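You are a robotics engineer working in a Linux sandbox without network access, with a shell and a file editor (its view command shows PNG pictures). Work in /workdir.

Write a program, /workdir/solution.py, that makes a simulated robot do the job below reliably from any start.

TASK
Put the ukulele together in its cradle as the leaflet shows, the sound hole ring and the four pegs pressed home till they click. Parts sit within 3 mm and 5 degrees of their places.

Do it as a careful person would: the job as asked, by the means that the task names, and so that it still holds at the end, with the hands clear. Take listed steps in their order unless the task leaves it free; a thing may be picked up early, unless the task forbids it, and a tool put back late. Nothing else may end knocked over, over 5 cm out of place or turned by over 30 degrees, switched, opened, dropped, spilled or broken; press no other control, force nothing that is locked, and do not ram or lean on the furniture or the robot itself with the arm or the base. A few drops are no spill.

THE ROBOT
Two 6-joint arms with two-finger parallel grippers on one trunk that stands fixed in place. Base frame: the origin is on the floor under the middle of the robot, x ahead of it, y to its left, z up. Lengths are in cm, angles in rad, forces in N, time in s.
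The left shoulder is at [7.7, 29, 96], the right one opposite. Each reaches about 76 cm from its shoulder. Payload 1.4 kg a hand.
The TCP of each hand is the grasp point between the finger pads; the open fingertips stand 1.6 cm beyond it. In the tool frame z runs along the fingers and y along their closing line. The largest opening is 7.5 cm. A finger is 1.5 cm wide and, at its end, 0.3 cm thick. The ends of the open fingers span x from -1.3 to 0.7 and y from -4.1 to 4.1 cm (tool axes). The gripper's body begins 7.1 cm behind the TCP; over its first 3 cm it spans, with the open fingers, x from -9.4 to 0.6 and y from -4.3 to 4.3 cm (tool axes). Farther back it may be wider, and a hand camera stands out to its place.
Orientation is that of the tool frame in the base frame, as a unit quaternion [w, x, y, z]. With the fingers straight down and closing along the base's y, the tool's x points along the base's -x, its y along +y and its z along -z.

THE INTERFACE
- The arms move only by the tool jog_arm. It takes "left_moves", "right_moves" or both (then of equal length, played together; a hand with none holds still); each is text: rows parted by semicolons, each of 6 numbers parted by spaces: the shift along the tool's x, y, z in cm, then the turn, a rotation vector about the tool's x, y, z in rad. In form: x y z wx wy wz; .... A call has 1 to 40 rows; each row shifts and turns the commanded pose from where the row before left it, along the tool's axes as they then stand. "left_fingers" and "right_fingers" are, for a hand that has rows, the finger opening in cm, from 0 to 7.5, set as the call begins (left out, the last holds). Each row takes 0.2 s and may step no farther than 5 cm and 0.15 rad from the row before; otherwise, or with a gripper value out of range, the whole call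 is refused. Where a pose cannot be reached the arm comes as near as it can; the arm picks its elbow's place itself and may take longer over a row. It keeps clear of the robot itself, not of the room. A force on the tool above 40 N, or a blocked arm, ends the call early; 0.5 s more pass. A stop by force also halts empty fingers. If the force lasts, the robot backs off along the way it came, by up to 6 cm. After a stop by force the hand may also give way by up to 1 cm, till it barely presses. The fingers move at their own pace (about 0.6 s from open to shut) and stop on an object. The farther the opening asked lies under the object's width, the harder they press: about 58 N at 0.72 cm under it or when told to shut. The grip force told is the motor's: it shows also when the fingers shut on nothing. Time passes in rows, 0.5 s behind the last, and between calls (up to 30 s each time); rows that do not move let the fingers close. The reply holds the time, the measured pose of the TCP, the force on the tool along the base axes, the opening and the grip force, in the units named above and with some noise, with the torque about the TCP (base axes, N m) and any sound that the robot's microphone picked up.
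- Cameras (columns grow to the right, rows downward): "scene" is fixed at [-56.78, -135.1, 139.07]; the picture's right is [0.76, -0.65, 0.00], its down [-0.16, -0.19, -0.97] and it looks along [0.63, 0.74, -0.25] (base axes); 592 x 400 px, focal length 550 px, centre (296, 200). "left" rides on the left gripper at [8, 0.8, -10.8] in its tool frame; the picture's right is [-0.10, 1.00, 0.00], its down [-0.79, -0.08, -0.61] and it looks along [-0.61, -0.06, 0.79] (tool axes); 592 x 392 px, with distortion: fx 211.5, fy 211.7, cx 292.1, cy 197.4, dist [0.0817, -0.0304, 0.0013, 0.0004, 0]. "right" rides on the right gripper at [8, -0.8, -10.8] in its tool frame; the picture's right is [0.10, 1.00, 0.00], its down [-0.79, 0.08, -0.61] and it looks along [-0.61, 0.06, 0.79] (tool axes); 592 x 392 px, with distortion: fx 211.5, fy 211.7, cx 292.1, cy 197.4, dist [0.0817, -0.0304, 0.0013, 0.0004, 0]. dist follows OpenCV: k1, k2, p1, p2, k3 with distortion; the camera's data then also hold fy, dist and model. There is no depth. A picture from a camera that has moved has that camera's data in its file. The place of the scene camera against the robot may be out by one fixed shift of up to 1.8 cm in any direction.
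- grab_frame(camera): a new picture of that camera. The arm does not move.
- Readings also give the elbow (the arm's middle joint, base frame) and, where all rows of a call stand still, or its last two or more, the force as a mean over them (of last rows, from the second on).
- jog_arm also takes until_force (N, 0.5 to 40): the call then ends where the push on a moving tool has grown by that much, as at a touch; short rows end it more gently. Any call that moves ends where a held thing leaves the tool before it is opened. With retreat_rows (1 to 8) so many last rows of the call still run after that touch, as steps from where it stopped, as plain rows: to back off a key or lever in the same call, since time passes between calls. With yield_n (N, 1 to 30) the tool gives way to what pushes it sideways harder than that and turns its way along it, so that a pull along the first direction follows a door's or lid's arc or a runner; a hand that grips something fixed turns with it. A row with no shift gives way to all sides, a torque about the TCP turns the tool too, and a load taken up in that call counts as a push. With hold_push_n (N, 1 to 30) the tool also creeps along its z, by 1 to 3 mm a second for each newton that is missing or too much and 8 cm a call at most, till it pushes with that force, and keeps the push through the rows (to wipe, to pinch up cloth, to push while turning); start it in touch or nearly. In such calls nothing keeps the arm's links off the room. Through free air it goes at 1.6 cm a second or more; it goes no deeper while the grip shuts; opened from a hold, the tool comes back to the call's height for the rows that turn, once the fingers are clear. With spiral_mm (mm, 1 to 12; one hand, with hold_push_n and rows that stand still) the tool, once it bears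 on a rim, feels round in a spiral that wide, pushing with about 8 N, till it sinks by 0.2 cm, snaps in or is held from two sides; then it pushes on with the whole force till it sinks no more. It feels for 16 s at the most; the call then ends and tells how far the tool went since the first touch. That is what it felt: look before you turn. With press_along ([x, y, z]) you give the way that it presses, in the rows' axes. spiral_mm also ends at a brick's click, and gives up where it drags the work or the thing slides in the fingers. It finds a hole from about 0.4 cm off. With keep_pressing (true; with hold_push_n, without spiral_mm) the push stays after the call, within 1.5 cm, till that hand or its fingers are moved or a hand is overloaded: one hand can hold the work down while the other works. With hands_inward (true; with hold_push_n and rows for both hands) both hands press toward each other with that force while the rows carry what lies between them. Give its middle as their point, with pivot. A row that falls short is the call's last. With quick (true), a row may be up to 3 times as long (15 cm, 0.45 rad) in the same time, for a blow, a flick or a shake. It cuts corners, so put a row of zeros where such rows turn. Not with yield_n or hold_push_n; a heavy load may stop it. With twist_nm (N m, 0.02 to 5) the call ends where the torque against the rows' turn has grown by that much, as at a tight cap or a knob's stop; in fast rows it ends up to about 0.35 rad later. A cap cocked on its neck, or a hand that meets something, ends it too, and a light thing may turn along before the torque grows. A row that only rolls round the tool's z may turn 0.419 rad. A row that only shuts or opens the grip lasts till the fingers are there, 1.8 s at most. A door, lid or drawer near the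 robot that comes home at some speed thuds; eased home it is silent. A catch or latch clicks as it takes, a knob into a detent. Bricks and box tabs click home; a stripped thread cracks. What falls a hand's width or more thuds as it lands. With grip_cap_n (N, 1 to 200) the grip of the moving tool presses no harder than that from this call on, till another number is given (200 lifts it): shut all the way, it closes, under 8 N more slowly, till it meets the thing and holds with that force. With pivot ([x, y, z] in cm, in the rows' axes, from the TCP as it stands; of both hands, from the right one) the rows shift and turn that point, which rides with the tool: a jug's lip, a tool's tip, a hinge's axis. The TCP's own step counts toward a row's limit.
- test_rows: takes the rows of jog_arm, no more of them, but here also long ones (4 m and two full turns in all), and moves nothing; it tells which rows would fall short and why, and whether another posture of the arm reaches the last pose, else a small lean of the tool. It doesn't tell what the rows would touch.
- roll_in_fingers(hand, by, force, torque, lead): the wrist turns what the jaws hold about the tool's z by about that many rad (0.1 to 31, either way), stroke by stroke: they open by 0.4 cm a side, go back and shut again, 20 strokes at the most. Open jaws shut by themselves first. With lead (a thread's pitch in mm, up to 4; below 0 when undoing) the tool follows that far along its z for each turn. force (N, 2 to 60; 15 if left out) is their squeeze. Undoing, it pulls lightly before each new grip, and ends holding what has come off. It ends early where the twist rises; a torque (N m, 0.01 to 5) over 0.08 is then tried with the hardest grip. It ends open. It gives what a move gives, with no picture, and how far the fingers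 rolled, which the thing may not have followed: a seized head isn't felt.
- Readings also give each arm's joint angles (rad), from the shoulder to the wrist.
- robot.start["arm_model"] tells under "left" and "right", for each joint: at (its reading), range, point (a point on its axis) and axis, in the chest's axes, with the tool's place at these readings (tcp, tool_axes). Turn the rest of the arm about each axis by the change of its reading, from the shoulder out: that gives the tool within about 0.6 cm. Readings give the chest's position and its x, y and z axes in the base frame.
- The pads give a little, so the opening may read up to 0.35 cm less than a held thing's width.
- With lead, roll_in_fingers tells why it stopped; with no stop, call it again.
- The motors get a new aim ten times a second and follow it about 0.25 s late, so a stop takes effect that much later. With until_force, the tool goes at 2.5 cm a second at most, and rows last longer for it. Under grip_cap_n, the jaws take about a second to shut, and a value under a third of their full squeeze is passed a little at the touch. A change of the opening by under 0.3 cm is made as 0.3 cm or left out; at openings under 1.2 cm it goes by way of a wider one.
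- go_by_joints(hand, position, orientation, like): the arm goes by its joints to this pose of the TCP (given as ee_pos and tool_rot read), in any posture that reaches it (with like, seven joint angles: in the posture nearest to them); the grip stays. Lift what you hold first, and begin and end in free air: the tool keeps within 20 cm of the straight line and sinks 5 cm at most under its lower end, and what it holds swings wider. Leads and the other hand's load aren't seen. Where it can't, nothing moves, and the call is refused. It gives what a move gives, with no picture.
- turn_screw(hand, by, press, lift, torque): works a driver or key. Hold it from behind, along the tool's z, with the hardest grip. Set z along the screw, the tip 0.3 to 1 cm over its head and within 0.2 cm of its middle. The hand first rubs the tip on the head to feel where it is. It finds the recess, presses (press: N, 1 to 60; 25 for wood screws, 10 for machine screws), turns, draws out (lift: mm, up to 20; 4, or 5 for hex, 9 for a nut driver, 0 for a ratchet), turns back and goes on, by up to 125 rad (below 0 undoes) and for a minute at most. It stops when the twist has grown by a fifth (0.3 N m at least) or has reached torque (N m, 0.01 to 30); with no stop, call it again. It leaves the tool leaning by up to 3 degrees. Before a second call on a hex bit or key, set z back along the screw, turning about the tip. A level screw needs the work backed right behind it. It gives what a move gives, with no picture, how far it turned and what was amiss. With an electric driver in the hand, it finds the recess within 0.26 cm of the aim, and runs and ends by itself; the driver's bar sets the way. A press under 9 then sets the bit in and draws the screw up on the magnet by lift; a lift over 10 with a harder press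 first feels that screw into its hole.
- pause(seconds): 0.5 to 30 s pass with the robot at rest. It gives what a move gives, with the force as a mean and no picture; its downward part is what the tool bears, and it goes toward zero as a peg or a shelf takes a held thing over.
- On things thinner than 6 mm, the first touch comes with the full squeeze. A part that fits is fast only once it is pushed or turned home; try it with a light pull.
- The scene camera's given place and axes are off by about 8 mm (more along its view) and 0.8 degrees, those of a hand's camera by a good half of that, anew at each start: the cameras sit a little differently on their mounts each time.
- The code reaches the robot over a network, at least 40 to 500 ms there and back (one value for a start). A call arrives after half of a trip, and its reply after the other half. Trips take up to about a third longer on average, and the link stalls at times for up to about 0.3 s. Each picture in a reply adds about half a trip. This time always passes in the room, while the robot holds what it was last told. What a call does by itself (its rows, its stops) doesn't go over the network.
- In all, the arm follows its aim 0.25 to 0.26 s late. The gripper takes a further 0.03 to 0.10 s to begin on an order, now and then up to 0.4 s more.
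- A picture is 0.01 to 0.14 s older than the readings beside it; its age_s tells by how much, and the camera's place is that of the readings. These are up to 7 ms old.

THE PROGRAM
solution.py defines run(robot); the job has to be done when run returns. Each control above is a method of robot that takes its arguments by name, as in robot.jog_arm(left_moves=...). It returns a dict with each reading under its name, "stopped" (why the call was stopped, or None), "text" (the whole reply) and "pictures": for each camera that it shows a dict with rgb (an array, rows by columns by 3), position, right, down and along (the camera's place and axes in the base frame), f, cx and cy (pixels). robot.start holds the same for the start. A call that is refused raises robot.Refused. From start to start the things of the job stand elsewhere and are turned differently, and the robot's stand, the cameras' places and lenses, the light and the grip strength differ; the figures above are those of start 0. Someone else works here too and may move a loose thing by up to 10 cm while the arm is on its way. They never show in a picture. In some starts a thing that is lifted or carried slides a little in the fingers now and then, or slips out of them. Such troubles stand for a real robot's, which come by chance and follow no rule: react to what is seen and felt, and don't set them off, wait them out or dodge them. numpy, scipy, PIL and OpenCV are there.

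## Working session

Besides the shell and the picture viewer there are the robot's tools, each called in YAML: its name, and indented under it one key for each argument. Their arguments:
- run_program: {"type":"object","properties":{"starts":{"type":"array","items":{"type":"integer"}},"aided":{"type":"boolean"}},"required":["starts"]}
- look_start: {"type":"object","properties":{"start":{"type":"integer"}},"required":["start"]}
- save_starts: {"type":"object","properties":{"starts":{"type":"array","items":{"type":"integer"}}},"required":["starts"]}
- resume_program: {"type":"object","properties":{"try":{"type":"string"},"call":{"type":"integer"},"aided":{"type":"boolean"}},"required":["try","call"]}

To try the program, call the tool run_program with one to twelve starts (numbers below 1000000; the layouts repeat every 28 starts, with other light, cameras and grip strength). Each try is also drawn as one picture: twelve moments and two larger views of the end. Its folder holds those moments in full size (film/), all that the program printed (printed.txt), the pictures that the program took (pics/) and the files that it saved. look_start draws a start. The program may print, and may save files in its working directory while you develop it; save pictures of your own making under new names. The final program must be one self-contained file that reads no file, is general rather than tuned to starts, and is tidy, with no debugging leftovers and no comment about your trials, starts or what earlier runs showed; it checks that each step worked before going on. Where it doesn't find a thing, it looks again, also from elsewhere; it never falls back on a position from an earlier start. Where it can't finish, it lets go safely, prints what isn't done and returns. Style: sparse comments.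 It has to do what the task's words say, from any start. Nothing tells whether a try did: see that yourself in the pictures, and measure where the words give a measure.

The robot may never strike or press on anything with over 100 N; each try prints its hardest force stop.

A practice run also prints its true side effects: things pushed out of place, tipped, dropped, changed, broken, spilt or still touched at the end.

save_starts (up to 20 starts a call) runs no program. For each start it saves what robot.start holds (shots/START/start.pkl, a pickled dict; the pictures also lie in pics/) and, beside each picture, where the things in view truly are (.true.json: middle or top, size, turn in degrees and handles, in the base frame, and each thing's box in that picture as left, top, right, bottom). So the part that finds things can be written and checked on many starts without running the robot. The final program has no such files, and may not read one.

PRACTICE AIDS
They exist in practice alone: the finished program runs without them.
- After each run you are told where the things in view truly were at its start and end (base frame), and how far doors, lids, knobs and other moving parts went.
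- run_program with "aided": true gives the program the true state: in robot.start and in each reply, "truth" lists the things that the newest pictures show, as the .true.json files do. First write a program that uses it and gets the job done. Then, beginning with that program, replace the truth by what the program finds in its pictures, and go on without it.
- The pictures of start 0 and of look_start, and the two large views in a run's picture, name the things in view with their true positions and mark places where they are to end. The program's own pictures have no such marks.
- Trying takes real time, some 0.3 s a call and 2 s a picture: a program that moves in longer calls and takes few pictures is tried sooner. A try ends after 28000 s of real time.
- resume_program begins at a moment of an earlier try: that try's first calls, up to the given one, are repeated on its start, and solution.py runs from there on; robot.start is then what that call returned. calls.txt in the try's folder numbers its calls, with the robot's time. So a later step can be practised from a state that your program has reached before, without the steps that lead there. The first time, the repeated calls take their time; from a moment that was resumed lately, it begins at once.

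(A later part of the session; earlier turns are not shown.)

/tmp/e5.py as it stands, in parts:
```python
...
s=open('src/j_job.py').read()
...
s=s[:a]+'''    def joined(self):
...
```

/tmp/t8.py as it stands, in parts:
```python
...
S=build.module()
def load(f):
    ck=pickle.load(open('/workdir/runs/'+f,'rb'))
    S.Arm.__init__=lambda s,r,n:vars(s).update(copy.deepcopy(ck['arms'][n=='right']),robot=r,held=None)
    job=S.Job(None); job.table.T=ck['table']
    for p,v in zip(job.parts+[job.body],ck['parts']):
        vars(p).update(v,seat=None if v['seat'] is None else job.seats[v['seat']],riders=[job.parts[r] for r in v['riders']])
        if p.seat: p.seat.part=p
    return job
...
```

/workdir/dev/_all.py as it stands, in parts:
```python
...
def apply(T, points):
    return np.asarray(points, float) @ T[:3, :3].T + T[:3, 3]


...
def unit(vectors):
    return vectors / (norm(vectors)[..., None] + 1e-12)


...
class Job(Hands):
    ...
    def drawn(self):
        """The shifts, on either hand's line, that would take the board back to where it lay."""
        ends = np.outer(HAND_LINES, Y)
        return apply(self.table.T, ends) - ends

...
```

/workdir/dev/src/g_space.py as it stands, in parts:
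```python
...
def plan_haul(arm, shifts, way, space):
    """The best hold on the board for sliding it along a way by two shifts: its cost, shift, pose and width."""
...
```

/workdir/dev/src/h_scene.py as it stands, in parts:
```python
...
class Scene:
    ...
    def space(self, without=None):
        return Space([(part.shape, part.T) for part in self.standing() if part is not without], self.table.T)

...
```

```bash
cd /workdir/dev; wc -l src/*; cat src/j_job*
```

```text
    79 src/a_base.py
   270 src/b_shapes.py
   193 src/c_vision.py
   306 src/d_arm.py
   128 src/e_find.py
   200 src/f_parts.py
   248 src/g_space.py
   311 src/h_scene.py
   524 src/i_hands.py
   340 src/j_job.py
  2599 total
# ---------------------------------------------------------------- the job

CLICKING = ('ring', 'peg')
PATIENCE = 4500  # s after which no further round is begun
LEANING_NUT = pose((0, .02, .24)) @ turned_about(.55 * Z, rot(-23 * DEG * X))


SKIP = [] #DEV
class Job(Hands):
    def __init__(self, robot):
        super().__init__(robot)
        self.located, self.hauls = set(), 0

    def survey(self):
        for arm in self.arms:
            if arm not in self.located:
                self.station(arm.partner, *PARK)
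                self.locate(arm)
                self.located.add(arm)
        for place in (0, -47, 0), (1, 21, 0):
            self.glance(place)
        for part in self.parts:
            if not part.found:
                self.find(part, 6 if part.name == 'saddle' else 14)
                log('FOUND', part.name, part.found, part.place) #DEV

    def need(self, part):
        if not part.found and not self.find(part):
            raise Trouble('the %s was not found' % part.name)

    def move(self, part, seat, later=None):
        """Picks a part up and brings it to a better spot, or into its seat; then it returns the arm."""
        route = plan(self.arms, part, seat, self.space(part), later)
        if np.isinf(route.cost):
            part.put_off += 1
            slides = part.name in (*STRIPS, 'ring', 'bridge') and part.points[:, 2].min() < .3 and apply(inv(self.table.T), part.place)[0] > -12
            way = slides and (part.handled or part.put_off > 1) and plan_drag(self.arms, part, self.space(part))
            if way:
                return self.drag(part, *way)
            part.loosen(.5, 5)
            self.look_at(part.place, part)
            if part.name in THIN and not part.handled and part.put_off % 3 == 0:  # it may be something else that looks like the part
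                part.not_at.append(part.place)
                self.lose(part)
            raise Trouble('the %s cannot be taken' % part.name)
        arm, G = route.arm, GRASPS[part.name].T[route.grasp] #DEV
        log('ROUTE', part.name, route.cost, arm.name, 'lean/tilt', np.arcsin(G[2, :2]) / DEG, G[:3, 3], part.place, isinstance(route.target, tuple) or route.target[:3, 3]) #DEV
        arm, started = route.arm, part.name == 'peg' and seat.holds(part)
        turn = seat.turn_of(part.T)
        self.pick(arm, part, route.grasp, seat if started else None)
        if not started:
            self.lift(arm)
            if not isinstance(route.target, tuple):
                self.put_down(arm, route.target)
                part.tried = []
                return None
            turn = route.target[1]
        fit, arm.heard = Fit(arm, seat, turn), ''
        if part.name == 'peg':
            self.start_peg(fit, started)
        else:
            self.insert(fit)
        seat.felt = arm.clicked() if part.name in CLICKING else part is self.neck and fit.left() < .15
        self.leave(arm)
        if part.name == 'peg':
            part.T, part.tried = seat.hanging(part), []
        return self.centre_nut(part, seat) if part.name == 'nut' else arm

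    def clear_away(self, in_the_way, later):
        for part in self.parts:
            for _ in range(3):
                if part.last_seen is not None:
                    self.need(part)
                if part.found and not part.seat and in_the_way(part):
                    self.move(part, next(seat for seat in self.seats if seat.kind == part.name), later)

    def after_haul(self, shifts):
        """The arms as they would stand to the board if it were slid by two shifts."""
        ends, later = np.outer(HAND_LINES, Y), [copy.copy(arm) for arm in self.arms]
        for arm in later:
            arm.errors = arm.rebased(undoing(ends, ends + np.outer(shifts, X)))
        return later

    def drawn(self):
        """The shifts, on either hand's line, that would take the board back to where it lay."""
        ends = np.outer(HAND_LINES, Y)
        return apply(self.table.T, ends) - ends

    def bring_near(self, margin=.7):
        """Draws the board to where the hands reach the whole neck from above, and the right one can squeeze the last peg."""
        holds = itertools.product((1, -1), range(-30, 31, 15))
        poses = np.array([self.seats[0].T @ self.seats[-1].local @ vice(*hold, 0, 7, 1.1, 7.5, 1.25) for hold in holds])
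        spare = lambda arms, margin: leeway(arms[1].joints(moved(poses, margin * X))).max()
        farthest = self.drawn()[1, 0] - 22  # any farther, and the board could tip over the table's edge
        if spare(self.arms, margin) > .06 or self.hauls > 4 or farthest > -1.5:
            return
        for right in np.arange(-1, farthest, -.5):
            shifts = np.clip(right + 5.5, -14, 0), right
            if spare(self.after_haul(shifts), margin + .8) > .14:
                break
        overhung = lambda part: part.place[0] < -21.5 or (part.points < (-22, 99, -.3)).all(1).any()
        self.clear_away(overhung, self.after_haul(shifts))
        self.hauls += 1
        self.haul(shifts)
        log('HAUL spare', shifts, spare(self.arms, margin)) #DEV
        if spare(self.arms, margin) < .06:
            raise Trouble('the board is still far off')

    def clear_neck_rest(self):
        under = lambda part: part is not self.neck and (abs(part.points[:, :2] - (0, -27)) < (2.8, 15)).all(1).any()
        self.clear_away(under, self.arms)

    def work_on(self, part, seat):
        """Presses or centres a part that has started into its seat, a few times at most; else moves it."""
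        self.need(part)
        started = seat.holds(part) and (seat.kind != 'peg' or seat.misfit(part)[0] > -SPANNED)
        seat.presses = seat.presses + 1 if started and seat.presses < dict(neck=np.inf, peg=4).get(seat.kind, 2) else 0
        if seat.kind == 'peg' and seat.holds(part):
            part.T = seat.hanging(part)
        if not seat.presses:
            return self.move(part, seat)
        if seat.kind == 'peg':
            return self.squeeze_peg(part, seat)
        if seat.kind == 'nut' and abs(seat.misfit(part)[0]) > HOME['nut'][0]:
            return self.centre_nut(part, seat)
        return self.press_down(part, seat)

    def fill(self, seat):
        loose = [part for part in self.parts if part.name == seat.kind and not part.seat]
        for part in loose:
            if not part.found and part.last_seen is not None and norm(part.last_seen - seat.T[:3, 3]) < 12:
                self.find(part, 5)
        for _ in range(6):
            part = min(loose, key=lambda part: (not (part.found and seat.holds(part)), part.put_off, not part.found, part.place[0]))
            if not seat.felt:
                arm = self.work_on(part, seat)
                if not arm:
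                    continue
            log('RELEASED', part.name, seat.felt, truth(part)) #DEV
            if seat.felt and part is self.neck and not self.joined():
                seat.felt = False
                continue
            if seat.felt or seat.kind in HOME and self.confirm(part, seat):
                part.seat, seat.part, seat.presses, part.found, part.tried = seat, part, 0, True, []
                if part is not self.neck:
                    part.move_to(seat.T)
                    seat.carrier.riders.append(part)
                return
            if seat.kind not in HOME:
                self.look(arm, part, *[self.neck] * (seat.carrier is self.neck))
        raise Trouble('the %s is not home' % seat.kind)

    def joined(self):
        """Whether the neck's dovetail is in the socket; it may have gone down in front of it."""
        neck, seat, seated = self.neck, self.seats[0], self.neck.seat
        for along in (unit(-Y - 2 * Z), unit(X - Z), None):
            neck.mute, neck.seat = True, seat
            try:
                view = self.look_at((0, -15, TOP), self.body, nearest=18, along=along)
            finally:
                neck.mute, neck.seat = False, seated
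            things, best = self.fixtures + self.standing() + hand_things(view.opening), (-1,)
            for out, sunk, yaw in [(0, 0, 0), (0, 0, 2), (0, 0, -2), *itertools.product((1.6, 2.4), (0, 3, 6), (0, 4, -4))]:
                if out and best[0] > .6:
                    break
                neck.T = seat.T @ pose(-out * Y) @ turned_about(-15 * Y * bool(out), rot(np.array([-sunk, 0, yaw]) * DEG))
                neck.cov = neck.doubt(.3, 3) if out else spread(.1, (.4, 1, 2))
                share = view.fit(things, [neck], (10, 6, 3, 2), [neck])[neck][0] - .1 * bool(out)
                best = max(best, (share, neck.T, neck.cov), key=lambda option: option[0])
            share, neck.T, neck.cov = best
            log('JOINED', share, gap(seat.T, neck.T) * (1, 1, 1, 57, 57, 57), truth(neck)) #DEV
            snap(view, things) #DEV
            if share > .5:
                return gap(seat.T, neck.T)[1] > -.6
        self.lose(neck)
        return False

    def confirm(self, part, seat):
        """Whether a part is home, by a picture from above and one from the side, and two more in case of doubt."""
        riders, focus = seat.carrier.riders, [self.neck] * (seat.carrier is self.neck)
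        for _ in range(2):
            part.move_to(seat.T)
            part.flat, part.cov, seen, leaning = False, part.doubt(.3, 8), True, 0
            for along in (None, unit(X - .45 * Z)):
                seat.carrier.riders, part.mute = riders + [part] * (part not in riders), True
                try:
                    view = self.look_at(part.place, *focus, nearest=13, along=along)
                finally:
                    seat.carrier.riders, part.mute = riders, False
                things = self.fixtures + self.standing() + hand_things(view.opening)
                if part.name == 'nut' and along is None:
                    shifts = (0, .7, -.7, 1.4, -1.4)
                    part.T = seat.T @ pose(max(shifts, key=lambda x: self.suits(view, things, part, seat.T @ pose(x * X)) - .1 * abs(x)) * X)
                share = view.fit(things, [part], (6, 3, 2), part.group(), 2)[part][0]
                there = presence(view, things, part)[0]
                log('CONFIRM', part.name, share, there, unit(part.place - (view.T @ view.mount)[:3, 3]), norm(part.place - (view.T @ view.mount)[:3, 3]), seat.misfit(part), gap(seat.T, part.T)[3:] / DEG, truth(part)) #DEV
                snap(view, things) #DEV
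                seen = seen and (share > .4 and there > .68 if part.name == 'nut' else share > .5 and there > .4)
                if part.name == 'nut':
                    leaning += self.suits(view, things, part, seat.T @ LEANING_NUT) - self.suits(view, things, part, seat.T)
                    log('CONFIRM lean', leaning) #DEV
            if seen and part.name == 'nut' and leaning > -.2 and seat.misfit(part)[1] > -.4:
                part.T = seat.T @ pose(seat.misfit(part)[0] * X) @ LEANING_NUT
            if seen and seat.holds(part, HOME):
                part.move_to(seat.T)
                return True
            if seen and seat.holds(part) and not part.seat:
                return False
        if not seen:
            self.lose(part)
        return False

    @staticmethod
    def suits(view, things, nut, T):
        """How well a picture suits the nut in a pose, wherever along its groove."""
        before, nut.T = poses_of([nut]), T
        nut.cov = nut.doubt((.25, .05, .05), (1.5, .5, 1), False)
        score = view.fit(things, [nut], (4, 2, 2), [nut], 1.5)[nut][0] + 2 * presence(view, things, nut)[0]
        restore(before)
        return score

    def inspect(self):
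        """Looks at the parts that only lie in their seats, and takes any that has moved as loose again."""
        if self.neck.seat and not self.neck.riders and not self.joined():
            self.neck.seat, self.seats[0].part, self.seats[0].felt = None, None, False
        for seat in self.seats[1:]:
            if seat.part and seat.kind not in CLICKING and not self.confirm(seat.part, seat):
                for part in seat.part.group():
                    part.seat.carrier.riders.remove(part)
                    part.seat.part, part.seat = None, None

    def askew(self):
        """The angle between the neck and the body."""
        self.look_at((0, -14, TOP), self.body, self.neck, nearest=27)
        log('ASKEW', gap(self.seats[0].T, self.neck.T) * (1, 1, 1, 57, 57, 57), gap(np.eye(4), self.body.T) * (1, 1, 1, 57, 57, 57), truth(self.neck)) #DEV
        return gap(self.seats[0].T, self.neck.T)[5]

    def straighten(self):
        """The joint has play: swings the head by a peg till the neck is in line with the body."""
        for _ in range(5):
            angle = self.askew()
            if abs(angle) < .3 * DEG:
                return
            arm, part = self.pinch([seat.part for seat in self.seats[6:8]], np.flatnonzero(GRASPS['peg'].final))
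            shift = angle * (part.place[1] - self.neck.T[1, 3]) * X
            arm.advance(moved(arm.T, shift), FINGERTIPS, unit(shift), 0, .2, patience=2)
            self.neck.move_to(self.neck.T @ pose(turn=rot(-angle * Z)))
            self.leave(arm)
        raise Trouble('the neck stays askew')

    def put_back(self):
        for _ in range(3):
            way = unit(self.drawn().mean(0))
            if self.drawn()[:, 0].max() < 2.5:
                return
            self.haul(np.maximum(self.drawn() @ way, 0), way)

    def recover(self):
        """Gets both hands clear and empty."""
        for arm in self.arms:
            part = arm.held
            if part:
                arm.grip(0)
            if part and arm.opening < .08 and not (part.name == 'saddle' and part.found):
                self.lose(part)
                part.T, part.riding, arm.held = arm.T @ part.T, False, None
            stays = arm.held and (part is self.neck or part.name == 'peg' and arm.exit is None)
            if stays and any(seat.holds(self.placed(arm)) for seat in self.seats if seat.kind == part.name):
                self.leave(arm)
            if not arm.held and arm.exit is not None:
                arm.relax()
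                arm.grip(min(arm.opening + 1, 7.5))
            self.withdraw(arm)
            if arm in self.located and not arm.held and arm.T[2, 3] > 32:
                self.station(arm, *PARK)
        for arm in self.arms:
            if arm.held:
                self.lay_aside(arm)
            if arm.mismatches > 1:
                self.park(arm.partner)
                self.park(arm)
                arm.unlearn()
                self.locate(arm)

    def attempt(self, step, *arguments, tries=8):
        for k in range(tries):
            try:
                if k:
                    self.recover()
                step(*arguments)
                checkpoint(self) #DEV
                return
            except (Trouble, ValueError, self.robot.Refused) as trouble:
                log('TROUBLE', step.__name__, trouble) #DEV
                print('Held up at %d s: %s' % (max(arm.time for arm in self.arms), trouble))
                reason = trouble
        raise Trouble(reason)

    def assemble(self):
        self.attempt(self.survey)
        self.attempt(self.bring_near)
        if not self.neck.seat:
            self.attempt(self.clear_neck_rest)
        for k in range(8):
            try:
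                if k % 2 and all(seat.part for seat in self.seats[:8]) and not self.seats[-1].part:
                    self.attempt(self.bring_near, 2, tries=2)
                for seat in self.seats:
                    if seat.kind in SKIP: continue #DEV
                    if not seat.part:
                        self.attempt(self.fill, seat, tries=4)
                self.attempt(self.straighten)
            except Trouble as trouble:
                print('Checking the work so far, since', trouble)
                self.attempt(self.recover)
            self.attempt(self.inspect)
            if all(seat.part for seat in self.seats) or max(arm.time for arm in self.arms) > PATIENCE:
                return

    def finish(self):
        self.recover()
        self.put_back()
        if all(seat.part for seat in self.seats):
            self.straighten()

    def rest(self):
        self.recover()
        for arm in self.arms:
            self.park(arm)


def run(robot):
    job = Job(robot)
    for phase in (job.assemble, lambda: job.attempt(job.finish), lambda: job.attempt(job.rest, tries=3)):
        try:
            phase()
        except Trouble as trouble:
            print('Gave up:', trouble)
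    missing = [seat.kind for seat in job.seats if not seat.part]
    print('Not fitted: ' + ', '.join(missing) if missing else 'The ukulele is put together.')
```

```bash
cd /workdir/dev; cat src/h_scene.py | head -5; grep -n "def plan_haul" -A48 src/*.py; grep -n "def haul" -A70 src/i_hands.py; cat /tmp/t8.py; ls ../runs/051_start38/ck*
```

```text
# ---------------------------------------------------------------- the scene

PARK = ((22, 42, 99), 30, 0)
SEARCHED = ((4, 21), (-10, 22), (-15, -5), (-13, -24), (11, 13), (-5, -46), (3, -25), (12, 0), (-24, 5), (2, -48), (-24, -30), (0, 0))

src/g_space.py:239:def plan_haul(arm, shifts, way, space):
src/g_space.py-240-    """The best hold on the board for sliding it along a way by two shifts: its cost, shift, pose and width."""
src/g_space.py-241-    shift_at = np.poly1d(np.polyfit(HAND_LINES, shifts, 1))
src/g_space.py-242-    options = [(shift_at(place[1]), pose(place - R @ TIP, R), width, cost) for place, width, cost in HANDLES[arm.name]
src/g_space.py-243-               for R in (leaning(0, lean * DEG) for lean in range(10, 50, 5))]
src/g_space.py-244-    shifts, poses, widths, costs = map(np.array, zip(*options))
src/g_space.py-245-    ends = np.array([moved(T, shift * way) for T, shift in zip(poses, shifts)])
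src/g_space.py-246-    costs = costs - 6 * poses[:, 2, 2] + strain(arm, [backed(T, d) for T in (poses, ends) for d in (0, 3)],
src/g_space.py-247-                                                [(space, T, opening_for(widths)) for T in (poses, backed(poses, 1.2))])
src/g_space.py-248-    return [values[costs.argmin()] for values in (costs, shifts, poses, widths)]
478:    def haul(self, shifts, way=X):
479-        """Slides the board along a way with both hands, each by its own shift. The world frame goes with the board."""
480-        space, holds = self.space(), {}
481-        for arm in self.arms:
482-            cost, *holds[arm] = plan_haul(arm, shifts, way, space)
483-            log('HAUL', arm.name, holds[arm][0], cost, apply(holds[arm][1], TIP), np.arccos(-holds[arm][1][2, 2]) / DEG) #DEV
484-            if np.isinf(cost):
485-                raise Trouble('the board cannot be held')
486-        for arm in self.arms:
487-            self.park(arm)
488-        for arm, (_, T, width) in holds.items():
489-            self.travel(arm, backed(T, 3), opening_for(width), alone=False)
490-            self.look(arm)
491-            if not self.take_hold(arm, T, width, 'board'):
492-                raise Trouble('the board was missed')
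493-        ends = lambda: np.array([apply(arm.T, TIP) for arm in self.arms]) * (1, 1, 0)
494-        before, sign = ends(), np.sign(sum(shifts))
495-        whole, way = {arm: max(shift * sign, 0) for arm, (shift, _, _) in holds.items()}, sign * way
496-        pushes = {arm: arm.pushes(moved(arm.T, whole[arm] * way), TIP, way, 1.2, rise=.4 * (way[0] < 0), swivels=True) for arm in holds}
497-        left = dict(whole)
498-        try:
499-            for arm in self.arms * 40:
500-                if left[arm] > max(0, (left[arm.partner] - 2) * whole[arm] / (whole[arm.partner] + .1) - .5):
501-                    force, left[arm] = next(pushes[arm])
502-                    if force > 20:
503-                        break
504-        finally:
505-            for arm in self.arms:
506-                arm.relax()
507-            self.rebase(undoing(before, ends()))
508-        for arm in self.arms:
509-            self.leave(arm)
510-        for arm in self.arms:
511-            self.look(arm)
512-            log('HAULED', self.table.T[:2, 3], rotvec(self.table.T[:3, :3])[2] / DEG, arm.errors[:3], truth(self.body)) #DEV
513-
514-    def rebase(self, M):
515-        for arm in self.arms:
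516-            arm.errors = arm.rebased(M)
517-            arm.unlearn()
518-        self.table.T, self.views = M @ self.table.T, []
519-        for part in self.standing():
520-            if part.floor() == TABLE_Z:
521-                part.T = M @ part.T
522-                part.loosen(.5, 2)
523-            elif part.points[:, 2].min() < -.4:
524-                self.lose(part)
import pickle,numpy as np,build,copy,sys,time
S=build.module()
def load(f):
    ck=pickle.load(open('/workdir/runs/'+f,'rb'))
    S.Arm.__init__=lambda s,r,n:vars(s).update(copy.deepcopy(ck['arms'][n=='right']),robot=r,held=None)
    job=S.Job(None); job.table.T=ck['table']
    for p,v in zip(job.parts+[job.body],ck['parts']):
        vars(p).update(v,seat=None if v['seat'] is None else job.seats[v['seat']],riders=[job.parts[r] for r in v['riders']])
        if p.seat: p.seat.part=p
    return job
if __name__=='__main__':
  for f in ('047_start47/ck11.pkl','047_start31/ck8.pkl'):
    job=load(f); p=job.named('saddle'); T0=p.T
    for d in ((0,0),(1,0),(0,-2),(1,-3),(-1,1)):
        p.T=S.moved(T0,(*d,0))
        r=S.plan(job.arms,p,job.seats[5],job.space(p))
        print(f,np.round(S.apply(S.inv(job.table.T),p.place),1),r.cost, r.arm and np.round(np.arcsin(S.GRASPS['saddle'].approach[r.grasp][2,:2])/S.DEG),isinstance(r.target,tuple))
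../runs/051_start38/ck1.pkl
../runs/051_start38/ck10.pkl
../runs/051_start38/ck11.pkl
../runs/051_start38/ck12.pkl
../runs/051_start38/ck13.pkl
../runs/051_start38/ck14.pkl
../runs/051_start38/ck15.pkl
../runs/051_start38/ck16.pkl
../runs/051_start38/ck17.pkl
../runs/051_start38/ck2.pkl
../runs/051_start38/ck3.pkl
../runs/051_start38/ck4.pkl
../runs/051_start38/ck5.pkl
../runs/051_start38/ck6.pkl
../runs/051_start38/ck7.pkl
../runs/051_start38/ck8.pkl
../runs/051_start38/ck9.pkl
```

```bash
cd /workdir; cat runs/053_start1025/printed.txt | tail -30; grep -n -i "stop\|TROUBLE" runs/053_start1025/log.txt | head -30; tail -60 runs/053_start1025/log.txt | cut -c1-220
```

```text
Held up at 234 s: the board is still far off
Held up at 482 s: the left arm was stopped: stopped in row 2 (left hand): the force on the tool passed its limit at 40 N (the readings are from after the stop); the commanded pose is now the measured one
Held up at 514 s: the board cannot be held
Held up at 519 s: the board cannot be held
Held up at 524 s: the board cannot be held
Held up at 528 s: the board cannot be held
150:TROUBLE bring_near the board is still far off
305:    ! stopped in row 2 (left hand): the force on the tool passed its limit at 40 N (the readings are from after the stop); the commanded pose is now the measured one
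306:TROUBLE fill the left arm was stopped: stopped in row 2 (left hand): the force on the tool passed its limit at 40 N (the readings are from after the stop); the commanded pose is now the measured one
337:TROUBLE finish the board cannot be held
340:TROUBLE finish the board cannot be held
343:TROUBLE finish the board cannot be held
346:TROUBLE finish the board cannot be held
349:TROUBLE finish the board cannot be held
  adv 0.55 0.30 -0.21 [0.01 0.01 0.00] [  0.17 -11.84   8.07] [-0.02  0.00 -0.07] T[51.1, 21.9, 78.0] y-95.0 t0
  adv 0.42 0.30 -0.05 [ 0.07 -0.01  0.00] [  0.23 -11.86   7.93] [-0.03 -0.11 -0.07] T[51.1, 21.9, 78.0] y-95.0 t0
  adv 0.17 0.30 0.01 [ 0.02 -0.01  0.00] [  0.19 -11.86   7.69] [ 0.09 -0.09  0.16] T[51.1, 21.9, 78.0] y-95.0 t0
  adv 0.13 0.30 0.26 [0.04 0.00 0.00] [  0.20 -11.85   7.64] [-0.03 -0.08 -0.07] T[51.1, 21.9, 78.0] y-95.0 t0
  adv 0.10 0.60 0.53 [0.05 0.05 0.00] [  0.22 -11.80   7.61] [-0.16 -0.06  0.05] T[51.1, 21.9, 78.0] y-95.0 t0
PRESSED neck [ 0.15 -0.34  2.01] T[48.7, -4.2, 79.2] y-95.0 t5 T[51.1, 21.9, 78.0] y-95.0 t0
  press l 1.21 0.11 [ 0.06  0.07 -0.00] [ 0.18 -0.15 -0.02] T[51.1, 21.9, 78.0] y-95.0 t0
  press l 2.28 0.07 [ 0.06  0.07 -0.00] [ 0.17 -0.15 -0.02] T[51.1, 21.9, 78.0] y-95.0 t0
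  press l 3.35 0.03 [0.07 0.05 0.00] [ 0.10 -0.22 -0.03] T[51.1, 21.9, 78.0] y-95.0 t0
  press l 4.41 -0.01 [0.07 0.05 0.00] [ 0.08 -0.27 -0.03] T[51.1, 21.9, 78.0] y-95.0 t0
  press l 5.41 -0.07 [0.03 0.06 0.00] [ 0.09 -0.26 -0.02] T[51.1, 21.9, 78.0] y-95.0 t0
  press l 6.45 -0.12 [0.03 0.08 0.00] [ 0.14 -0.25 -0.01] T[51.1, 21.9, 78.0] y-95.0 t0
  press l 7.49 -0.17 [0.03 0.08 0.00] [ 0.16 -0.20 -0.01] T[51.1, 21.9, 78.0] y-95.0 t0
  press l 8.52 -0.22 [ 0.03  0.08 -0.00] [ 0.14 -0.27 -0.01] T[51.1, 21.9, 78.0] y-95.0 t0
  press l 9.19 -0.40 [0.01 0.13 0.00] [ 0.26 -0.23  0.00] T[51.1, 21.9, 78.0] y-95.0 t0
    ! stopped in row 2 (left hand): the force on the tool passed its limit at 40 N (the readings are from after the stop); the commanded pose is now the measured one
TROUBLE fill the left arm was stopped: stopped in row 2 (left hand): the force on the tool passed its limit at 40 N (the readings are from after the stop); the commanded pose is now the measured one
touch left 0.11 [ 0.26 -0.09 -0.96]
travel left (np.int64(4), 3, 0) [  0.32 -11.91  11.31]
look left 0.76 [-0.11  0.11 -0.01  0.08  0.11  0.05] body 0.73 240 neck 0.33 299 bridge 0.78 9
  refit neck 0.87 0.99 0.92
  snap 25
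  settle 0 0.94
  settle 1 0.15
  settle 2 0.10
  adv 0.74 0 0.00 [0.06 0.07 0.00] [  0.35 -11.50   6.24] [0.02 0.00 0.18] T[51.1, 21.9, 78.0] y-95.0 t0
  adv 0.56 0.30 0.12 [ 0.04 -0.01  0.00] [  0.34 -11.57   6.06] [ 0.07 -0.12  0.07] T[51.1, 21.9, 78.0] y-95.0 t0
  adv 0.35 0.30 0.21 [-0.04  0.01  0.00] [  0.25 -11.56   5.85] [ 0.02  0.15 -0.27] T[51.1, 21.9, 78.0] y-95.0 t0
  adv 0.18 0.30 0.34 [ 0.01 -0.00  0.00] [  0.30 -11.57   5.68] [-0.07 -0.08  0.14] T[51.1, 21.9, 78.0] y-95.0 t0
  adv 0.17 0.30 0.62 [-0.01 -0.04  0.00] [  0.28 -11.61   5.66] [ 0.03 -0.16  0.03] T[51.1, 21.9, 78.0] y-95.0 t0
  adv 0.15 0.60 0.90 [-0.04 -0.03  0.00] [  0.25 -11.60   5.64] [ 0.06 -0.10  0.13] T[51.1, 21.9, 78.0] y-95.0 t0
PRESSED neck [ 0.09 -0.16  0.04] T[48.7, -4.2, 78.7] y-95.0 t0 T[51.1, 21.9, 78.0] y-95.0 t0
RELEASED neck True T[48.7, -4.2, 78.7] y-95.0 t0 T[51.1, 21.9, 78.0] y-95.0 t0
travel left (np.int64(4), 0, 0) [ -0.96 -15.83  14.74]
look left 0.88 [ 0.08  0.01 -0.04 -0.31 -0.02 -0.09] body 0.89 83 neck 0.00 0 bridge 0.98 76
  snap 26
JOINED 0.83 [-0.12 -0.08 -0.07  0.11 -0.24 -0.84] T[48.7, -4.2, 78.7] y-95.0 t0 T[51.1, 21.9, 78.0] y-95.0 t0
  snap 27
CHECKPOINT 4 done 1 call 299 pics 28 t 739
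travel left (np.int64(4), 0, 0) [ -4.12 -11.55  13.59]
look left 0.87 [-0.16 -0.01  0.02  0.15 -0.18 -0.08] body 0.87 226 neck 0.00 0 bridge 1.00 157
  snap 28
JOINED 0.88 [-0.01 -0.07 -0.03  0.20 -0.07  0.13] T[48.7, -4.2, 78.7] y-95.0 t0 T[51.1, 21.9, 78.0] y-95.0 t0
  snap 29
CHECKPOINT 5 done 1 call 301 pics 29 t 742
HAUL left 4.92 4.64 [-4.60 20.50  0.25] 45.00
HAUL right 9.74 inf [ -1.50 -27.00   1.80] 10.00
TROUBLE finish the board cannot be held
HAUL left 4.92 4.64 [-4.60 20.50  0.25] 45.00
HAUL right 9.74 inf [ -1.50 -27.00   1.80] 10.00
TROUBLE finish the board cannot be held
HAUL left 4.92 4.64 [-4.60 20.50  0.25] 45.00
HAUL right 9.74 inf [ -1.50 -27.00   1.80] 10.00
TROUBLE finish the board cannot be held
HAUL left 4.92 4.64 [-4.60 20.50  0.25] 45.00
HAUL right 9.74 inf [ -1.50 -27.00   1.80] 10.00
TROUBLE finish the board cannot be held
HAUL left 4.92 4.64 [-4.60 20.50  0.25] 45.00
HAUL right 9.74 inf [ -1.50 -27.00   1.80] 10.00
TROUBLE finish the board cannot be held
```

```bash
cd /workdir/dev; export PYTHONPATH=.:/tmp:$PYTHONPATH; cat > /tmp/t30.py <<'E'
from t8 import *
import glob,re
for d in sorted(glob.glob('/workdir/runs/051_*'))+sorted(glob.glob('/workdir/runs/050_*')):
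    cks=sorted(glob.glob(d+'/ck*.pkl'),key=lambda f:int(re.findall(r'ck(\d+)',f)[0]))
    for f in cks:
        try: job=load(f.split('runs/')[1])
        except Exception as e: print(f,e); continue
        if all(s.part for s in job.seats):
            way=S.unit(job.drawn().mean(0)); sh=np.maximum(job.drawn()@way,0)
            out=[S.plan_haul(a,sh,way,job.space()) for a in job.arms]
            print(f.split('runs/')[1],np.round(job.drawn()[:,:2],1).tolist(),np.round(way,2),[(round(float(o[0]),1),round(float(o[1]),1),np.round(S.apply(o[2],S.TIP),1).tolist()) for o in out])
            break
E
timeout 300 python /tmp/t30.py; grep -n "HANDLES" -A6 src/g_space.py | head -30; grep -n "def press_down" -A45 src/i_hands.py; grep -n "def relax" -A16 src/d_arm.py;  grep -n "def press" -A32 src/d_arm.py
```

```text
051_start37/ck13.pkl [[4.8, 1.0], [8.9, 1.2]] [0.99 0.15 0.  ] [(4.4, 4.9, [-3.5, 20.5, 0.2]), (3.4, 10.6, [-6.2, -45.6, 0.2])]
051_start38/ck13.pkl [[11.9, 2.2], [16.3, 2.5]] [0.99 0.16 0.  ] [(4.4, 12.1, [-3.5, 20.5, 0.2]), (3.4, 18.3, [-2.0, -45.6, 0.2])]
051_start43/ck13.pkl [[6.7, 1.3], [10.8, 1.5]] [0.99 0.16 0.  ] [(4.4, 6.7, [-3.5, 20.5, 0.2]), (3.4, 12.5, [-2.0, -45.6, 0.2])]
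051_start51/ck13.pkl [[8.2, 1.7], [12.6, 1.9]] [0.99 0.17 0.  ] [(4.4, 8.3, [-3.5, 20.5, 0.2]), (3.4, 14.5, [-2.0, -45.6, 0.2])]
051_start54/ck13.pkl [[10.3, 1.5], [13.8, 1.6]] [0.99 0.12 0.  ] [(4.4, 10.4, [-3.5, 20.5, 0.2]), (3.4, 15.3, [-2.0, -45.6, 0.2])]
051_start56/ck13.pkl [[10.8, 2.1], [15.6, 2.4]] [0.99 0.17 0.  ] [(4.4, 11.0, [-3.5, 20.5, 0.2]), (3.4, 17.6, [-2.0, -45.6, 0.2])]
051_start69/ck13.pkl [[0.2, 0.1], [1.9, 0.1]] [0.99 0.11 0.  ] [(4.4, 0.2, [-3.5, 20.5, 0.2]), (3.4, 2.5, [-2.0, -45.6, 0.2])]
90:HANDLES = dict(left=[((x, 20.5, .25), 1.6, cost) for x, cost in ((-4.6, .1), (-3.5, 0), (-2.4, .1), (2.8, .3), (4, .3))] + [((-18, 19.5, .2), 1., .8)],
91-               right=[((x, -27, z), 2.09, .2 * abs(x)) for x in (-1.5, 0, 1.5) for z in (1.8, 2.6)] + [((-16.5, -33, 1.), 2.04, 0)] +
92-                     [((x + .5, -45.62, .25), .84, -1.5) for x in PEG_RESTS[:2]])
93-HAND_LINES = (20, -27)
94-CRAMPED = np.array([np.inf, 2.2, 1, .3, 0])
95-Route = collections.namedtuple('Route', 'cost arm grasp target')
96-
--
242:    options = [(shift_at(place[1]), pose(place - R @ TIP, R), width, cost) for place, width, cost in HANDLES[arm.name]
243-               for R in (leaning(0, lean * DEG) for lean in range(10, 50, 5))]
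244-    shifts, poses, widths, costs = map(np.array, zip(*options))
245-    ends = np.array([moved(T, shift * way) for T, shift in zip(poses, shifts)])
246-    costs = costs - 6 * poses[:, 2, 2] + strain(arm, [backed(T, d) for T in (poses, ends) for d in (0, 3)],
247-                                                [(space, T, opening_for(widths)) for T in (poses, backed(poses, 1.2))])
248-    return [values[costs.argmin()] for values in (costs, shifts, poses, widths)]
439:    def press_down(self, part, seat):
440-        spot, opening, limit = PRESSES[part.name]
441-        self.arms[0].heard = self.arms[1].heard = ''
442-        arm, T = self.touch(lambda: apply(part.T, spot), opening)
443-        flush = part is self.neck and (apply(arm.T, TIP) - apply(seat.T, spot))[2] < .2
444-        log('PRESSED', part.name, apply(arm.T, TIP) - apply(seat.T, spot), truth(part)) #DEV
445-        if not flush and not arm.clicked():
446-            arm.press(T, TIP, -Z, limit, 3)
447-        self.withdraw(arm, 5)
448-        seat.felt = arm.clicked() if seat.kind == 'ring' else flush
449-        return arm
450-
451-    def pinch(self, parts, chosen, shift=(0, 0, 0), room=GAP):
452-        """Grips one of some fitted parts where it sits, by the easiest of the chosen grasps, shifted in the part's axes."""
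453-        grasps, options = GRASPS[parts[0].name], []
454-        for part, arm in itertools.product(parts, self.arms):
455-            cost = grasps.cost[chosen] + strain_lying(arm, grasps, chosen, part.T, self.space(part))
456-            options.append((cost.min(), arm, part, chosen[cost.argmin()]))
457-        cost, arm, part, k = min(options, key=lambda option: option[0])
458-        if np.isinf(cost):
459-            raise Trouble('the %s cannot be reached' % part.name)
460-        tool = lambda: part.T @ moved(grasps.T[k], shift)
461-        self.travel(arm, backed(tool(), 3), opening_for(grasps.width[k], room))
462-        self.look(arm, self.neck)
463-        if not self.take_hold(arm, tool(), grasps.width[k], part.name):
464-            raise Trouble('the %s was missed' % part.name)
465-        return arm, part
466-
467-    def centre_nut(self, nut, seat):
468-        """Pinches the nut together with the neck, which makes their sides flush."""
469-        nut.move_to(seat.T)
470-        seat.carrier.riders.append(nut)
471-        try:
472-            arm, _ = self.pinch([nut], np.flatnonzero((GRASPS['nut'].up[:, 2] > .6) & (GRASPS['nut'].width > 3)), (0, .35, -.55), 1.9)
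473-        finally:
474-            seat.carrier.riders.remove(nut)
475-        self.leave(arm)
476-        return arm
477-
478-    def haul(self, shifts, way=X):
479-        """Slides the board along a way with both hands, each by its own shift. The world frame goes with the board."""
480-        space, holds = self.space(), {}
481-        for arm in self.arms:
482-            cost, *holds[arm] = plan_haul(arm, shifts, way, space)
483-            log('HAUL', arm.name, holds[arm][0], cost, apply(holds[arm][1], TIP), np.arccos(-holds[arm][1][2, 2]) / DEG) #DEV
484-            if np.isinf(cost):
296:    def relax(self):
297-        """Takes the load off the arm, for as long as its command comes nearer to its pose by that."""
298-        before = np.inf
299-        while .04 < abs(self.aim - self.q).max() < .75 * before:
300-            before = abs(self.aim - self.q).max()
301-            self.drive(np.linspace(self.aim, self.q, 4)[1:], loaded=True)
302-        self.drive([self.q])
303-TRUTH = {} #DEV
304-def truth(part): #DEV
305-    t = sorted([t for t in TRUTH.get('now', []) if part and t['name'].endswith(part.name)], key=lambda t: -(t['centre'][2] > 78) * 100 - abs(t['centre'][0] - next((n['centre'][0] for n in TRUTH['now'] if n['name'].endswith('neck')), 0)) if part.name == 'peg' else -t['centre'][2])[:1] + [t for t in TRUTH.get('now', []) if t['name'].endswith(TRUTH.get('also', ('?',)))] #DEV
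306-    return ' '.join('T%s y%s t%s' % (t['centre'], t['yaw'], t['tilt']) for t in t) #DEV
286:    def press(self, T, point, way, limit, beyond=.3, stride=.4, sway=0.):
287-        """Pushes till the point is `beyond` pose T, meets `limit` N or clicks."""
288-        self.heard = ''
289-        for force, left in self.pushes(T, point, way, stride, sway):
290-            if force > limit or left < -beyond or self.clicked():
291-                return
292-
293-    def clicked(self):
294-        return 'snap' in self.heard or 'click' in self.heard
295-
296-    def relax(self):
297-        """Takes the load off the arm, for as long as its command comes nearer to its pose by that."""
298-        before = np.inf
299-        while .04 < abs(self.aim - self.q).max() < .75 * before:
300-            before = abs(self.aim - self.q).max()
301-            self.drive(np.linspace(self.aim, self.q, 4)[1:], loaded=True)
302-        self.drive([self.q])
303-TRUTH = {} #DEV
304-def truth(part): #DEV
305-    t = sorted([t for t in TRUTH.get('now', []) if part and t['name'].endswith(part.name)], key=lambda t: -(t['centre'][2] > 78) * 100 - abs(t['centre'][0] - next((n['centre'][0] for n in TRUTH['now'] if n['name'].endswith('neck')), 0)) if part.name == 'peg' else -t['centre'][2])[:1] + [t for t in TRUTH.get('now', []) if t['name'].endswith(TRUTH.get('also', ('?',)))] #DEV
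306-    return ' '.join('T%s y%s t%s' % (t['centre'], t['yaw'], t['tilt']) for t in t) #DEV
```

```bash
cd /workdir/dev; sed -n 95,302p src/d_arm.py; grep -n "def touch" -A26 src/i_hands.py; grep -n "^PRESSES" src/*.py
```

```text
    def offsets(self, errors):
        return errors[3:9] + errors[15] * self.slack * SWIVEL + errors[16:]

    def pose_at(self, q, errors=None):
        e = self.errors if errors is None else errors
        return moved(forward(self.side, q + self.offsets(e)) @ step(e[9:15]), e[:3])

    @property
    def T(self):
        return self.pose_at(self.q)

    def joints(self, T):
        T = T @ inv(step(self.errors[9:15]))
        T[..., :3, 3] -= self.errors[:3]
        q = backward(self.side, T)
        return np.where(q[..., 2:3] > ELBOW_SET, q - self.offsets(self.errors), q)

    def doubt(self):
        H = jacobian(lambda e: self.pose_at(self.q, e), self.errors)
        return H, H @ self.cov @ H.T

    def learn(self, T, cov):
        self.errors[16:] = 0
        H, before = self.doubt()
        before = before + spread(.003, .01)
        for _ in range(4):
            self.errors = self.errors + self.cov @ H.T @ np.linalg.solve(before, gap(self.T, T))
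        after = self.cov - self.cov @ H.T @ np.linalg.solve(before + cov + spread(.05, .1), H @ self.cov)
        self.cov[:16, :16] = after[:16, :16]

    def rebased(self, M):
        """The errors for a world frame whose points are M times the present ones."""
        errors, place = self.errors.copy(), shoulder(self.side) + self.errors[:3]
        errors[:3] += apply(M, place) - place
        errors[3] -= self.side * rotvec(M[:3, :3])[2]
        return errors

    def unlearn(self):
        self.cov[:4, :4] += np.diag([1.2, 1.2, .1, .025]) ** 2

    def steps(self, a, b):
        """Tool poses from joint angles a to b, each within one row of the last."""
        d = gap(forward(self.side, a), forward(self.side, b))
        if norm(d[:3]) < 4.5 and norm(d[3:]) < .14:
            return [forward(self.side, b)]
        return self.steps(a, (a + b) / 2) + self.steps((a + b) / 2, b)

    def send(self, commands, opening, rest):
        commands = np.clip(commands, LIMITS[:, 0] + .005, LIMITS[:, 1] - .005)
        poses = [forward(self.side, commands[0])] + [T for a, b in zip(commands, commands[1:]) for T in self.steps(a, b)]
        rows = [gap(A, B) for A, B in zip(poses, poses[1:])] + [np.zeros(6)] * rest
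        fingers = {} if opening is None else {self.name + '_fingers': float(np.clip(opening, 0, 7.5))}
        for k in range(0, len(rows), 40):
            text = ';'.join(' '.join('%.5f' % n for n in row) for row in rows[k:k + 40])
            reply = self.robot.jog_arm(**{self.name + '_moves': text}, **fingers)
            self.read(reply)
            self.heard += reply['text'].lower()
            [log('    !', l) for l in reply['text'].split('\n') if not l.strip().startswith(('left_', 'right_', 'time_s', 'chest', 'left joints allow', 'right joints allow', 'stops so far', 'head pan', 'truth'))] #DEV
            if reply['stopped'] or 'as far as the arm can' in reply['text']:
                for arm in (self, self.partner) if reply['stopped'] else (self,):
                    arm.read(reply)
                    arm.aim, arm.lead = arm.q, np.zeros(6)
                if "robot's body" in reply['text']:
                    self.exit = np.array([4, 2 * self.side, 1.])
                raise Trouble('the %s arm was stopped: %s' % (self.name, reply['stopped'] or 'out of reach'))

    def drive(self, path, opening=None, rest=1, loaded=False):
        """Follows joint angles, leading each joint by its friction."""
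        start, commands = self.q, [self.aim + self.lead]
        for q in path:
            self.lead = np.clip(self.lead + 3 * (q - self.aim), -FRICTION, FRICTION)
            self.aim = q
            commands.append(q + self.lead)
        self.send(commands, opening, rest)
        if not loaded:
            moved = ((self.q - start) * np.sign(self.lead) > .002) & (abs(self.lead) > .9 * FRICTION)
            self.lead = np.where(moved, self.lead, np.clip(self.lead + self.aim - self.q, -FRICTION, FRICTION))
            self.aim = self.q

    def swing(self, q, opening=None):
        d = gap(self.T, self.pose_at(q))
        count = 2 + int(max(norm(d[:3]) / 2.5, norm(d[3:]) / .085, abs(q - self.q).max() / .085))
        self.drive(self.aim + eased(count)[:, None] * (q - self.aim), opening, rest=2)

    def line(self, T, pace=1., opening=None, loaded=False):
        start = self.pose_at(self.aim)
        d = gap(start, T)
        count = 1 + int(max(norm(d[:3]) / pace, norm(d[3:]) / (.05 * pace)))
        path = self.joints(np.array([start @ step(share * d) for share in eased(count)]))
        if leeway(path[-1]) < -.15:
            raise Trouble('a pose is out of reach of the %s arm' % self.name)
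        self.drive(path, opening, loaded=loaded)

    def retreat(self, T, pace=1., opening=None):
        """Goes to a pose, or as much nearer to the shoulder as the reach demands."""
        inward = unit((shoulder(self.side) + self.errors[:3] - T[:3, 3]) * (1, 1, 0))
        options = np.array([moved(T, d * inward) for d in (0, .5, 1, 1.5, 2, 3, 4)])
        self.line(options[np.minimum(leeway(self.joints(options)), -.1).argmax()], pace, opening)

    def follow(self, poses, opening=None, rest=1):
        """Moves as from the first pose through the others, and keeps whatever load the tool bears."""
        q = self.joints(np.array(poses))
        self.drive(self.aim + q[1:] - q[0], opening, rest, loaded=True)

    def miss(self, T, points, way):
        """How far points of the tool are from where pose T wants them; less counts along the way."""
        off = apply(self.T, points) - apply(T, points)
        return max(norm(off - .7 * np.outer(off @ way, way)).max(), 4 * norm(gap(T, self.T)[3:]))

    def settle(self, T, points, way, tolerance, tries=8):
        for k in range(tries):
            log('  settle', k, self.miss(T, points, way)) #DEV
            if self.miss(T, points, way) < tolerance * (1 + k / tries):
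                return
            self.line(T)

    def grip(self, opening):
        self.drive([], opening, rest=2, loaded=True)

    def short_of(self, T, points, way):
        return np.mean((apply(T, points) - apply(self.T, points)) @ way)

    def advance(self, T, points, way, beyond=0., stride=.25, patience=.9, most=9.):
        """Goes along the way to pose T in small steps, steering sideways.

        Ends `beyond` past T, or where the tool has stood still while its command went on by `patience`, or trails
        it by `most`. Returns whether the tool was held back.
        """
        mark = commanded = self.short_of(T, points, way)
        stalled = 0
        while True:
            left = self.short_of(T, points, way)
            log('  adv', left, stalled, left - commanded, (apply(self.T, points) - apply(moved(T, -left * way), points)).mean(0), apply(self.T, points).mean(0), gap(T, self.T)[3:] / DEG, truth(self.held)) #DEV
            if left < mark - .12:
                mark, stalled = left, 0
            held_back = stalled > patience or left - commanded > most
            if left < .04 - beyond or held_back:
                return held_back
            onward = min(stride, max(left + beyond, .15))
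            stalled, commanded = stalled + onward, commanded - onward
            here, ahead = self.joints(np.array([moved(T, -d * way) for d in (left, left - onward)]))
            self.drive([self.aim + ahead - here + .8 * (here - self.q)], loaded=True)

    def bend(self, point, way, also=0 * Z):
        """How the soft joints bend under 1 N along the way (and `also`) at a point of the tool, and how far that gives."""
        J = jacobian(lambda q: pose(apply(self.pose_at(q), point)), self.q)[:3]
        return J.T @ (way + also) / STIFFNESS, way @ J @ (J.T @ way / STIFFNESS)

    def sag(self, point, way):
        return np.divide(*self.bend(point, way))

    def bear(self, point, depth):
        """Leaves a point of the tool no load but a downward one, which would sink it so deep in free air."""
        self.drive([self.q + depth * self.sag(point, -Z)], loaded=True)

    def wipe(self, T, point, way, depth, most, steer, until):
        """Slides a point of the tool along the way to pose T, bearing on whatever is below. Returns whether it was caught."""
        line = lambda left: self.joints(moved(T, -left * way - self.short_of(T, point, Z) * Z))
        left, lag, lowest = self.short_of(T, point, way), 0, np.inf
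        offset = self.q - line(left)
        while left > .04 and lag < most and not until():
            offset, height = offset + steer * (line(left) - self.q), apply(self.T, point)[2]
            lowest = min(lowest, height)
            load = lag * self.sag(point, way) + (depth + min(height - lowest, .2)) * self.sag(point, -Z)
            self.drive([line(left - .15) + offset + load], loaded=True)
            before, left = left, self.short_of(T, point, way)
            lag = max(lag + .15 - before + left, 0)
            log('  wip', left, lag, apply(self.T, point) - apply(moved(T, -left * way), point), apply(self.T, point), gap(T, self.T)[3:] / DEG, truth(self.held)) #DEV
        return lag > .45

    def pushes(self, T, point, way, stride, sway=0., rise=0., swivels=False):
        """Pushes a point of the tool along the way toward pose T; yields after each step the force and the distance left.

        What the tool falls short of each step turns into force. The soft joints are commanded ahead by what
        that force bends them, so the push stays straight. `sway` rocks the tool about the point when it sticks,
        `rise` is the share of the force that is added upward, and a tool that `swivels` turns along with what it holds.
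        """
        line = lambda left, tilt=0 * Z: moved(T, -left * way) @ turned_about(point, rot(T[:3, :3].T @ tilt))
        left, force = self.short_of(T, point[None], way), 0
        offset, side = self.q - self.joints(line(left)), unit(np.cross(way, (1, 1, 0)))
        while True:
            bend, give = self.bend(point, way, rise * Z)
            tilts = [sway * rot(a * way) @ side for a in np.arange(9) * np.pi / 4 if sway and force > 1] + [0 * Z]
            self.drive(self.joints(np.array([line(left - stride, tilt) for tilt in tilts])) + offset + force * bend, loaded=True)
            before, left = left, self.short_of(T, point[None], way)
            force = max(force + (stride - before + left) / give, 0)
            if swivels:
                T = T @ turned_about(point, rot(.7 * T[2, :3] * (T[2, :3] @ gap(T, self.T)[3:])))
            log('  press', self.name[0], force, left, apply(self.T, point) - apply(line(left), point), T[:3, :3] @ gap(T, self.T)[3:] / DEG, truth(self.held)) #DEV
            yield force, left

    def press(self, T, point, way, limit, beyond=.3, stride=.4, sway=0.):
        """Pushes till the point is `beyond` pose T, meets `limit` N or clicks."""
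        self.heard = ''
        for force, left in self.pushes(T, point, way, stride, sway):
            if force > limit or left < -beyond or self.clicked():
                return

    def clicked(self):
        return 'snap' in self.heard or 'click' in self.heard

    def relax(self):
        """Takes the load off the arm, for as long as its command comes nearer to its pose by that."""
        before = np.inf
        while .04 < abs(self.aim - self.q).max() < .75 * before:
            before = abs(self.aim - self.q).max()
            self.drive(np.linspace(self.aim, self.q, 4)[1:], loaded=True)
        self.drive([self.q])
42:    def touch_down(self, height, off):
43-        """Lowers the part lightly onto what lies about so high over its place."""
44-        self.hover(.4 + 2 * norm(self.tilt), off, .06)
45-        self.advance(height + .25 + 2 * norm(self.tilt), off, stride=.2, patience=1.)
46-        self.advance(-.3, off, stride=.2, patience=.4, most=.6)
47-        self.bear()
48-        return self.left()
49-
50-    def bear(self, depth=LIGHT):
51-        self.arm.bear(self.probes.mean(0), depth)
52-
53-    def wipe(self, way, beyond, most, until=lambda: False, off=0 * Z, steer=.7):
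54-        """Slides the part over what it bears on, till it is caught or so far beyond its place."""
55-        return self.arm.wipe(self.goal(0, off + beyond * way), self.probes.mean(0), way, LIGHT, most, steer, until)
56-
57-    def within_reach(self, tilt):
58-        """As much of a tilt as the arm can give the part."""
59-        tilted = copy.copy(self)
60-        for tilted.tilt in (tilt, .7 * tilt, .4 * tilt, 0 * tilt):
61-            if leeway(self.arm.joints(np.array([tilted.goal(), tilted.goal(self.seat.entry + .7)]))).min() > -.02:
62-                break
63-        return tilted.tilt
64-
65-    def tip(self, tilt, depth=LIGHT):
66-        """Changes the part's tilt while it bears on its seat."""
67-        before, turn, self.tilt = self.goal(), norm(tilt - self.tilt), tilt
68-        self.bear(depth)
--
412:    def touch(self, place, opening):
413-        """Sets the fingertips of one of the arms on a place; returns the arm and its pose."""
414-        space, options = self.space(), []
415-        for arm in self.arms:
416-            turns = np.array([leaning(a * DEG, lean * DEG) for a in range(0, 360, 10) for lean in (8, 16, 24, 32, 40, 46, 52)])
417-            poses = np.array([pose(place() - R @ TIP, R) for R in turns])
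418-            cost = strain(arm, [moved(poses, -1.5 * Z), moved(poses, 3 * Z)], [(space, moved(poses, .9 * Z), opening)])
419-            outward = unit((place() - shoulder(arm.side) - arm.errors[:3]) * (1, 1, 0))
420-            cost += 1.5 * (1 + turns[:, 2, 2]) + 2 * (1 + unit(turns[:, :, 0] * (1, 1, 0)) @ outward)
421-            options.append((cost.min() + .02 * norm(place() - arm.T[:3, 3]), arm, turns[cost.argmin()]))
422-        cost, arm, R = min(options, key=lambda option: option[0])
423-        if np.isinf(cost):
424-            raise Trouble('a place cannot be pressed on')
425-        log('touch', arm.name, cost, R[:, 2]) #DEV
426-        self.travel(arm, pose(place() + 2.2 * Z - R @ TIP, R), opening)
427-        self.look(arm)
428-        T, arm.exit = pose(place() - R @ TIP, R), 3.5 * Z
429-        arm.settle(moved(T, .9 * Z), TIP[None], -Z, .08, 4)
430-        arm.advance(T, TIP[None], -Z, 3, .3, patience=.5)
431-        return arm, T
432-
433-    def withdraw(self, arm, opening=None):
434-        arm.relax()
435-        if arm.exit is not None:
436-            shift, arm.exit = arm.exit, None
437-            arm.retreat(moved(arm.T, shift), opening=opening)
438-
src/i_hands.py:4:PRESSES = dict(neck=((0, .7, 0), .6, 12), fretboard=((0, -7, .56), 2, 5), nut=((0, 0, 1.1), 1.5, 3), ring=((0, 0, .32), 4.35, 18),
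```

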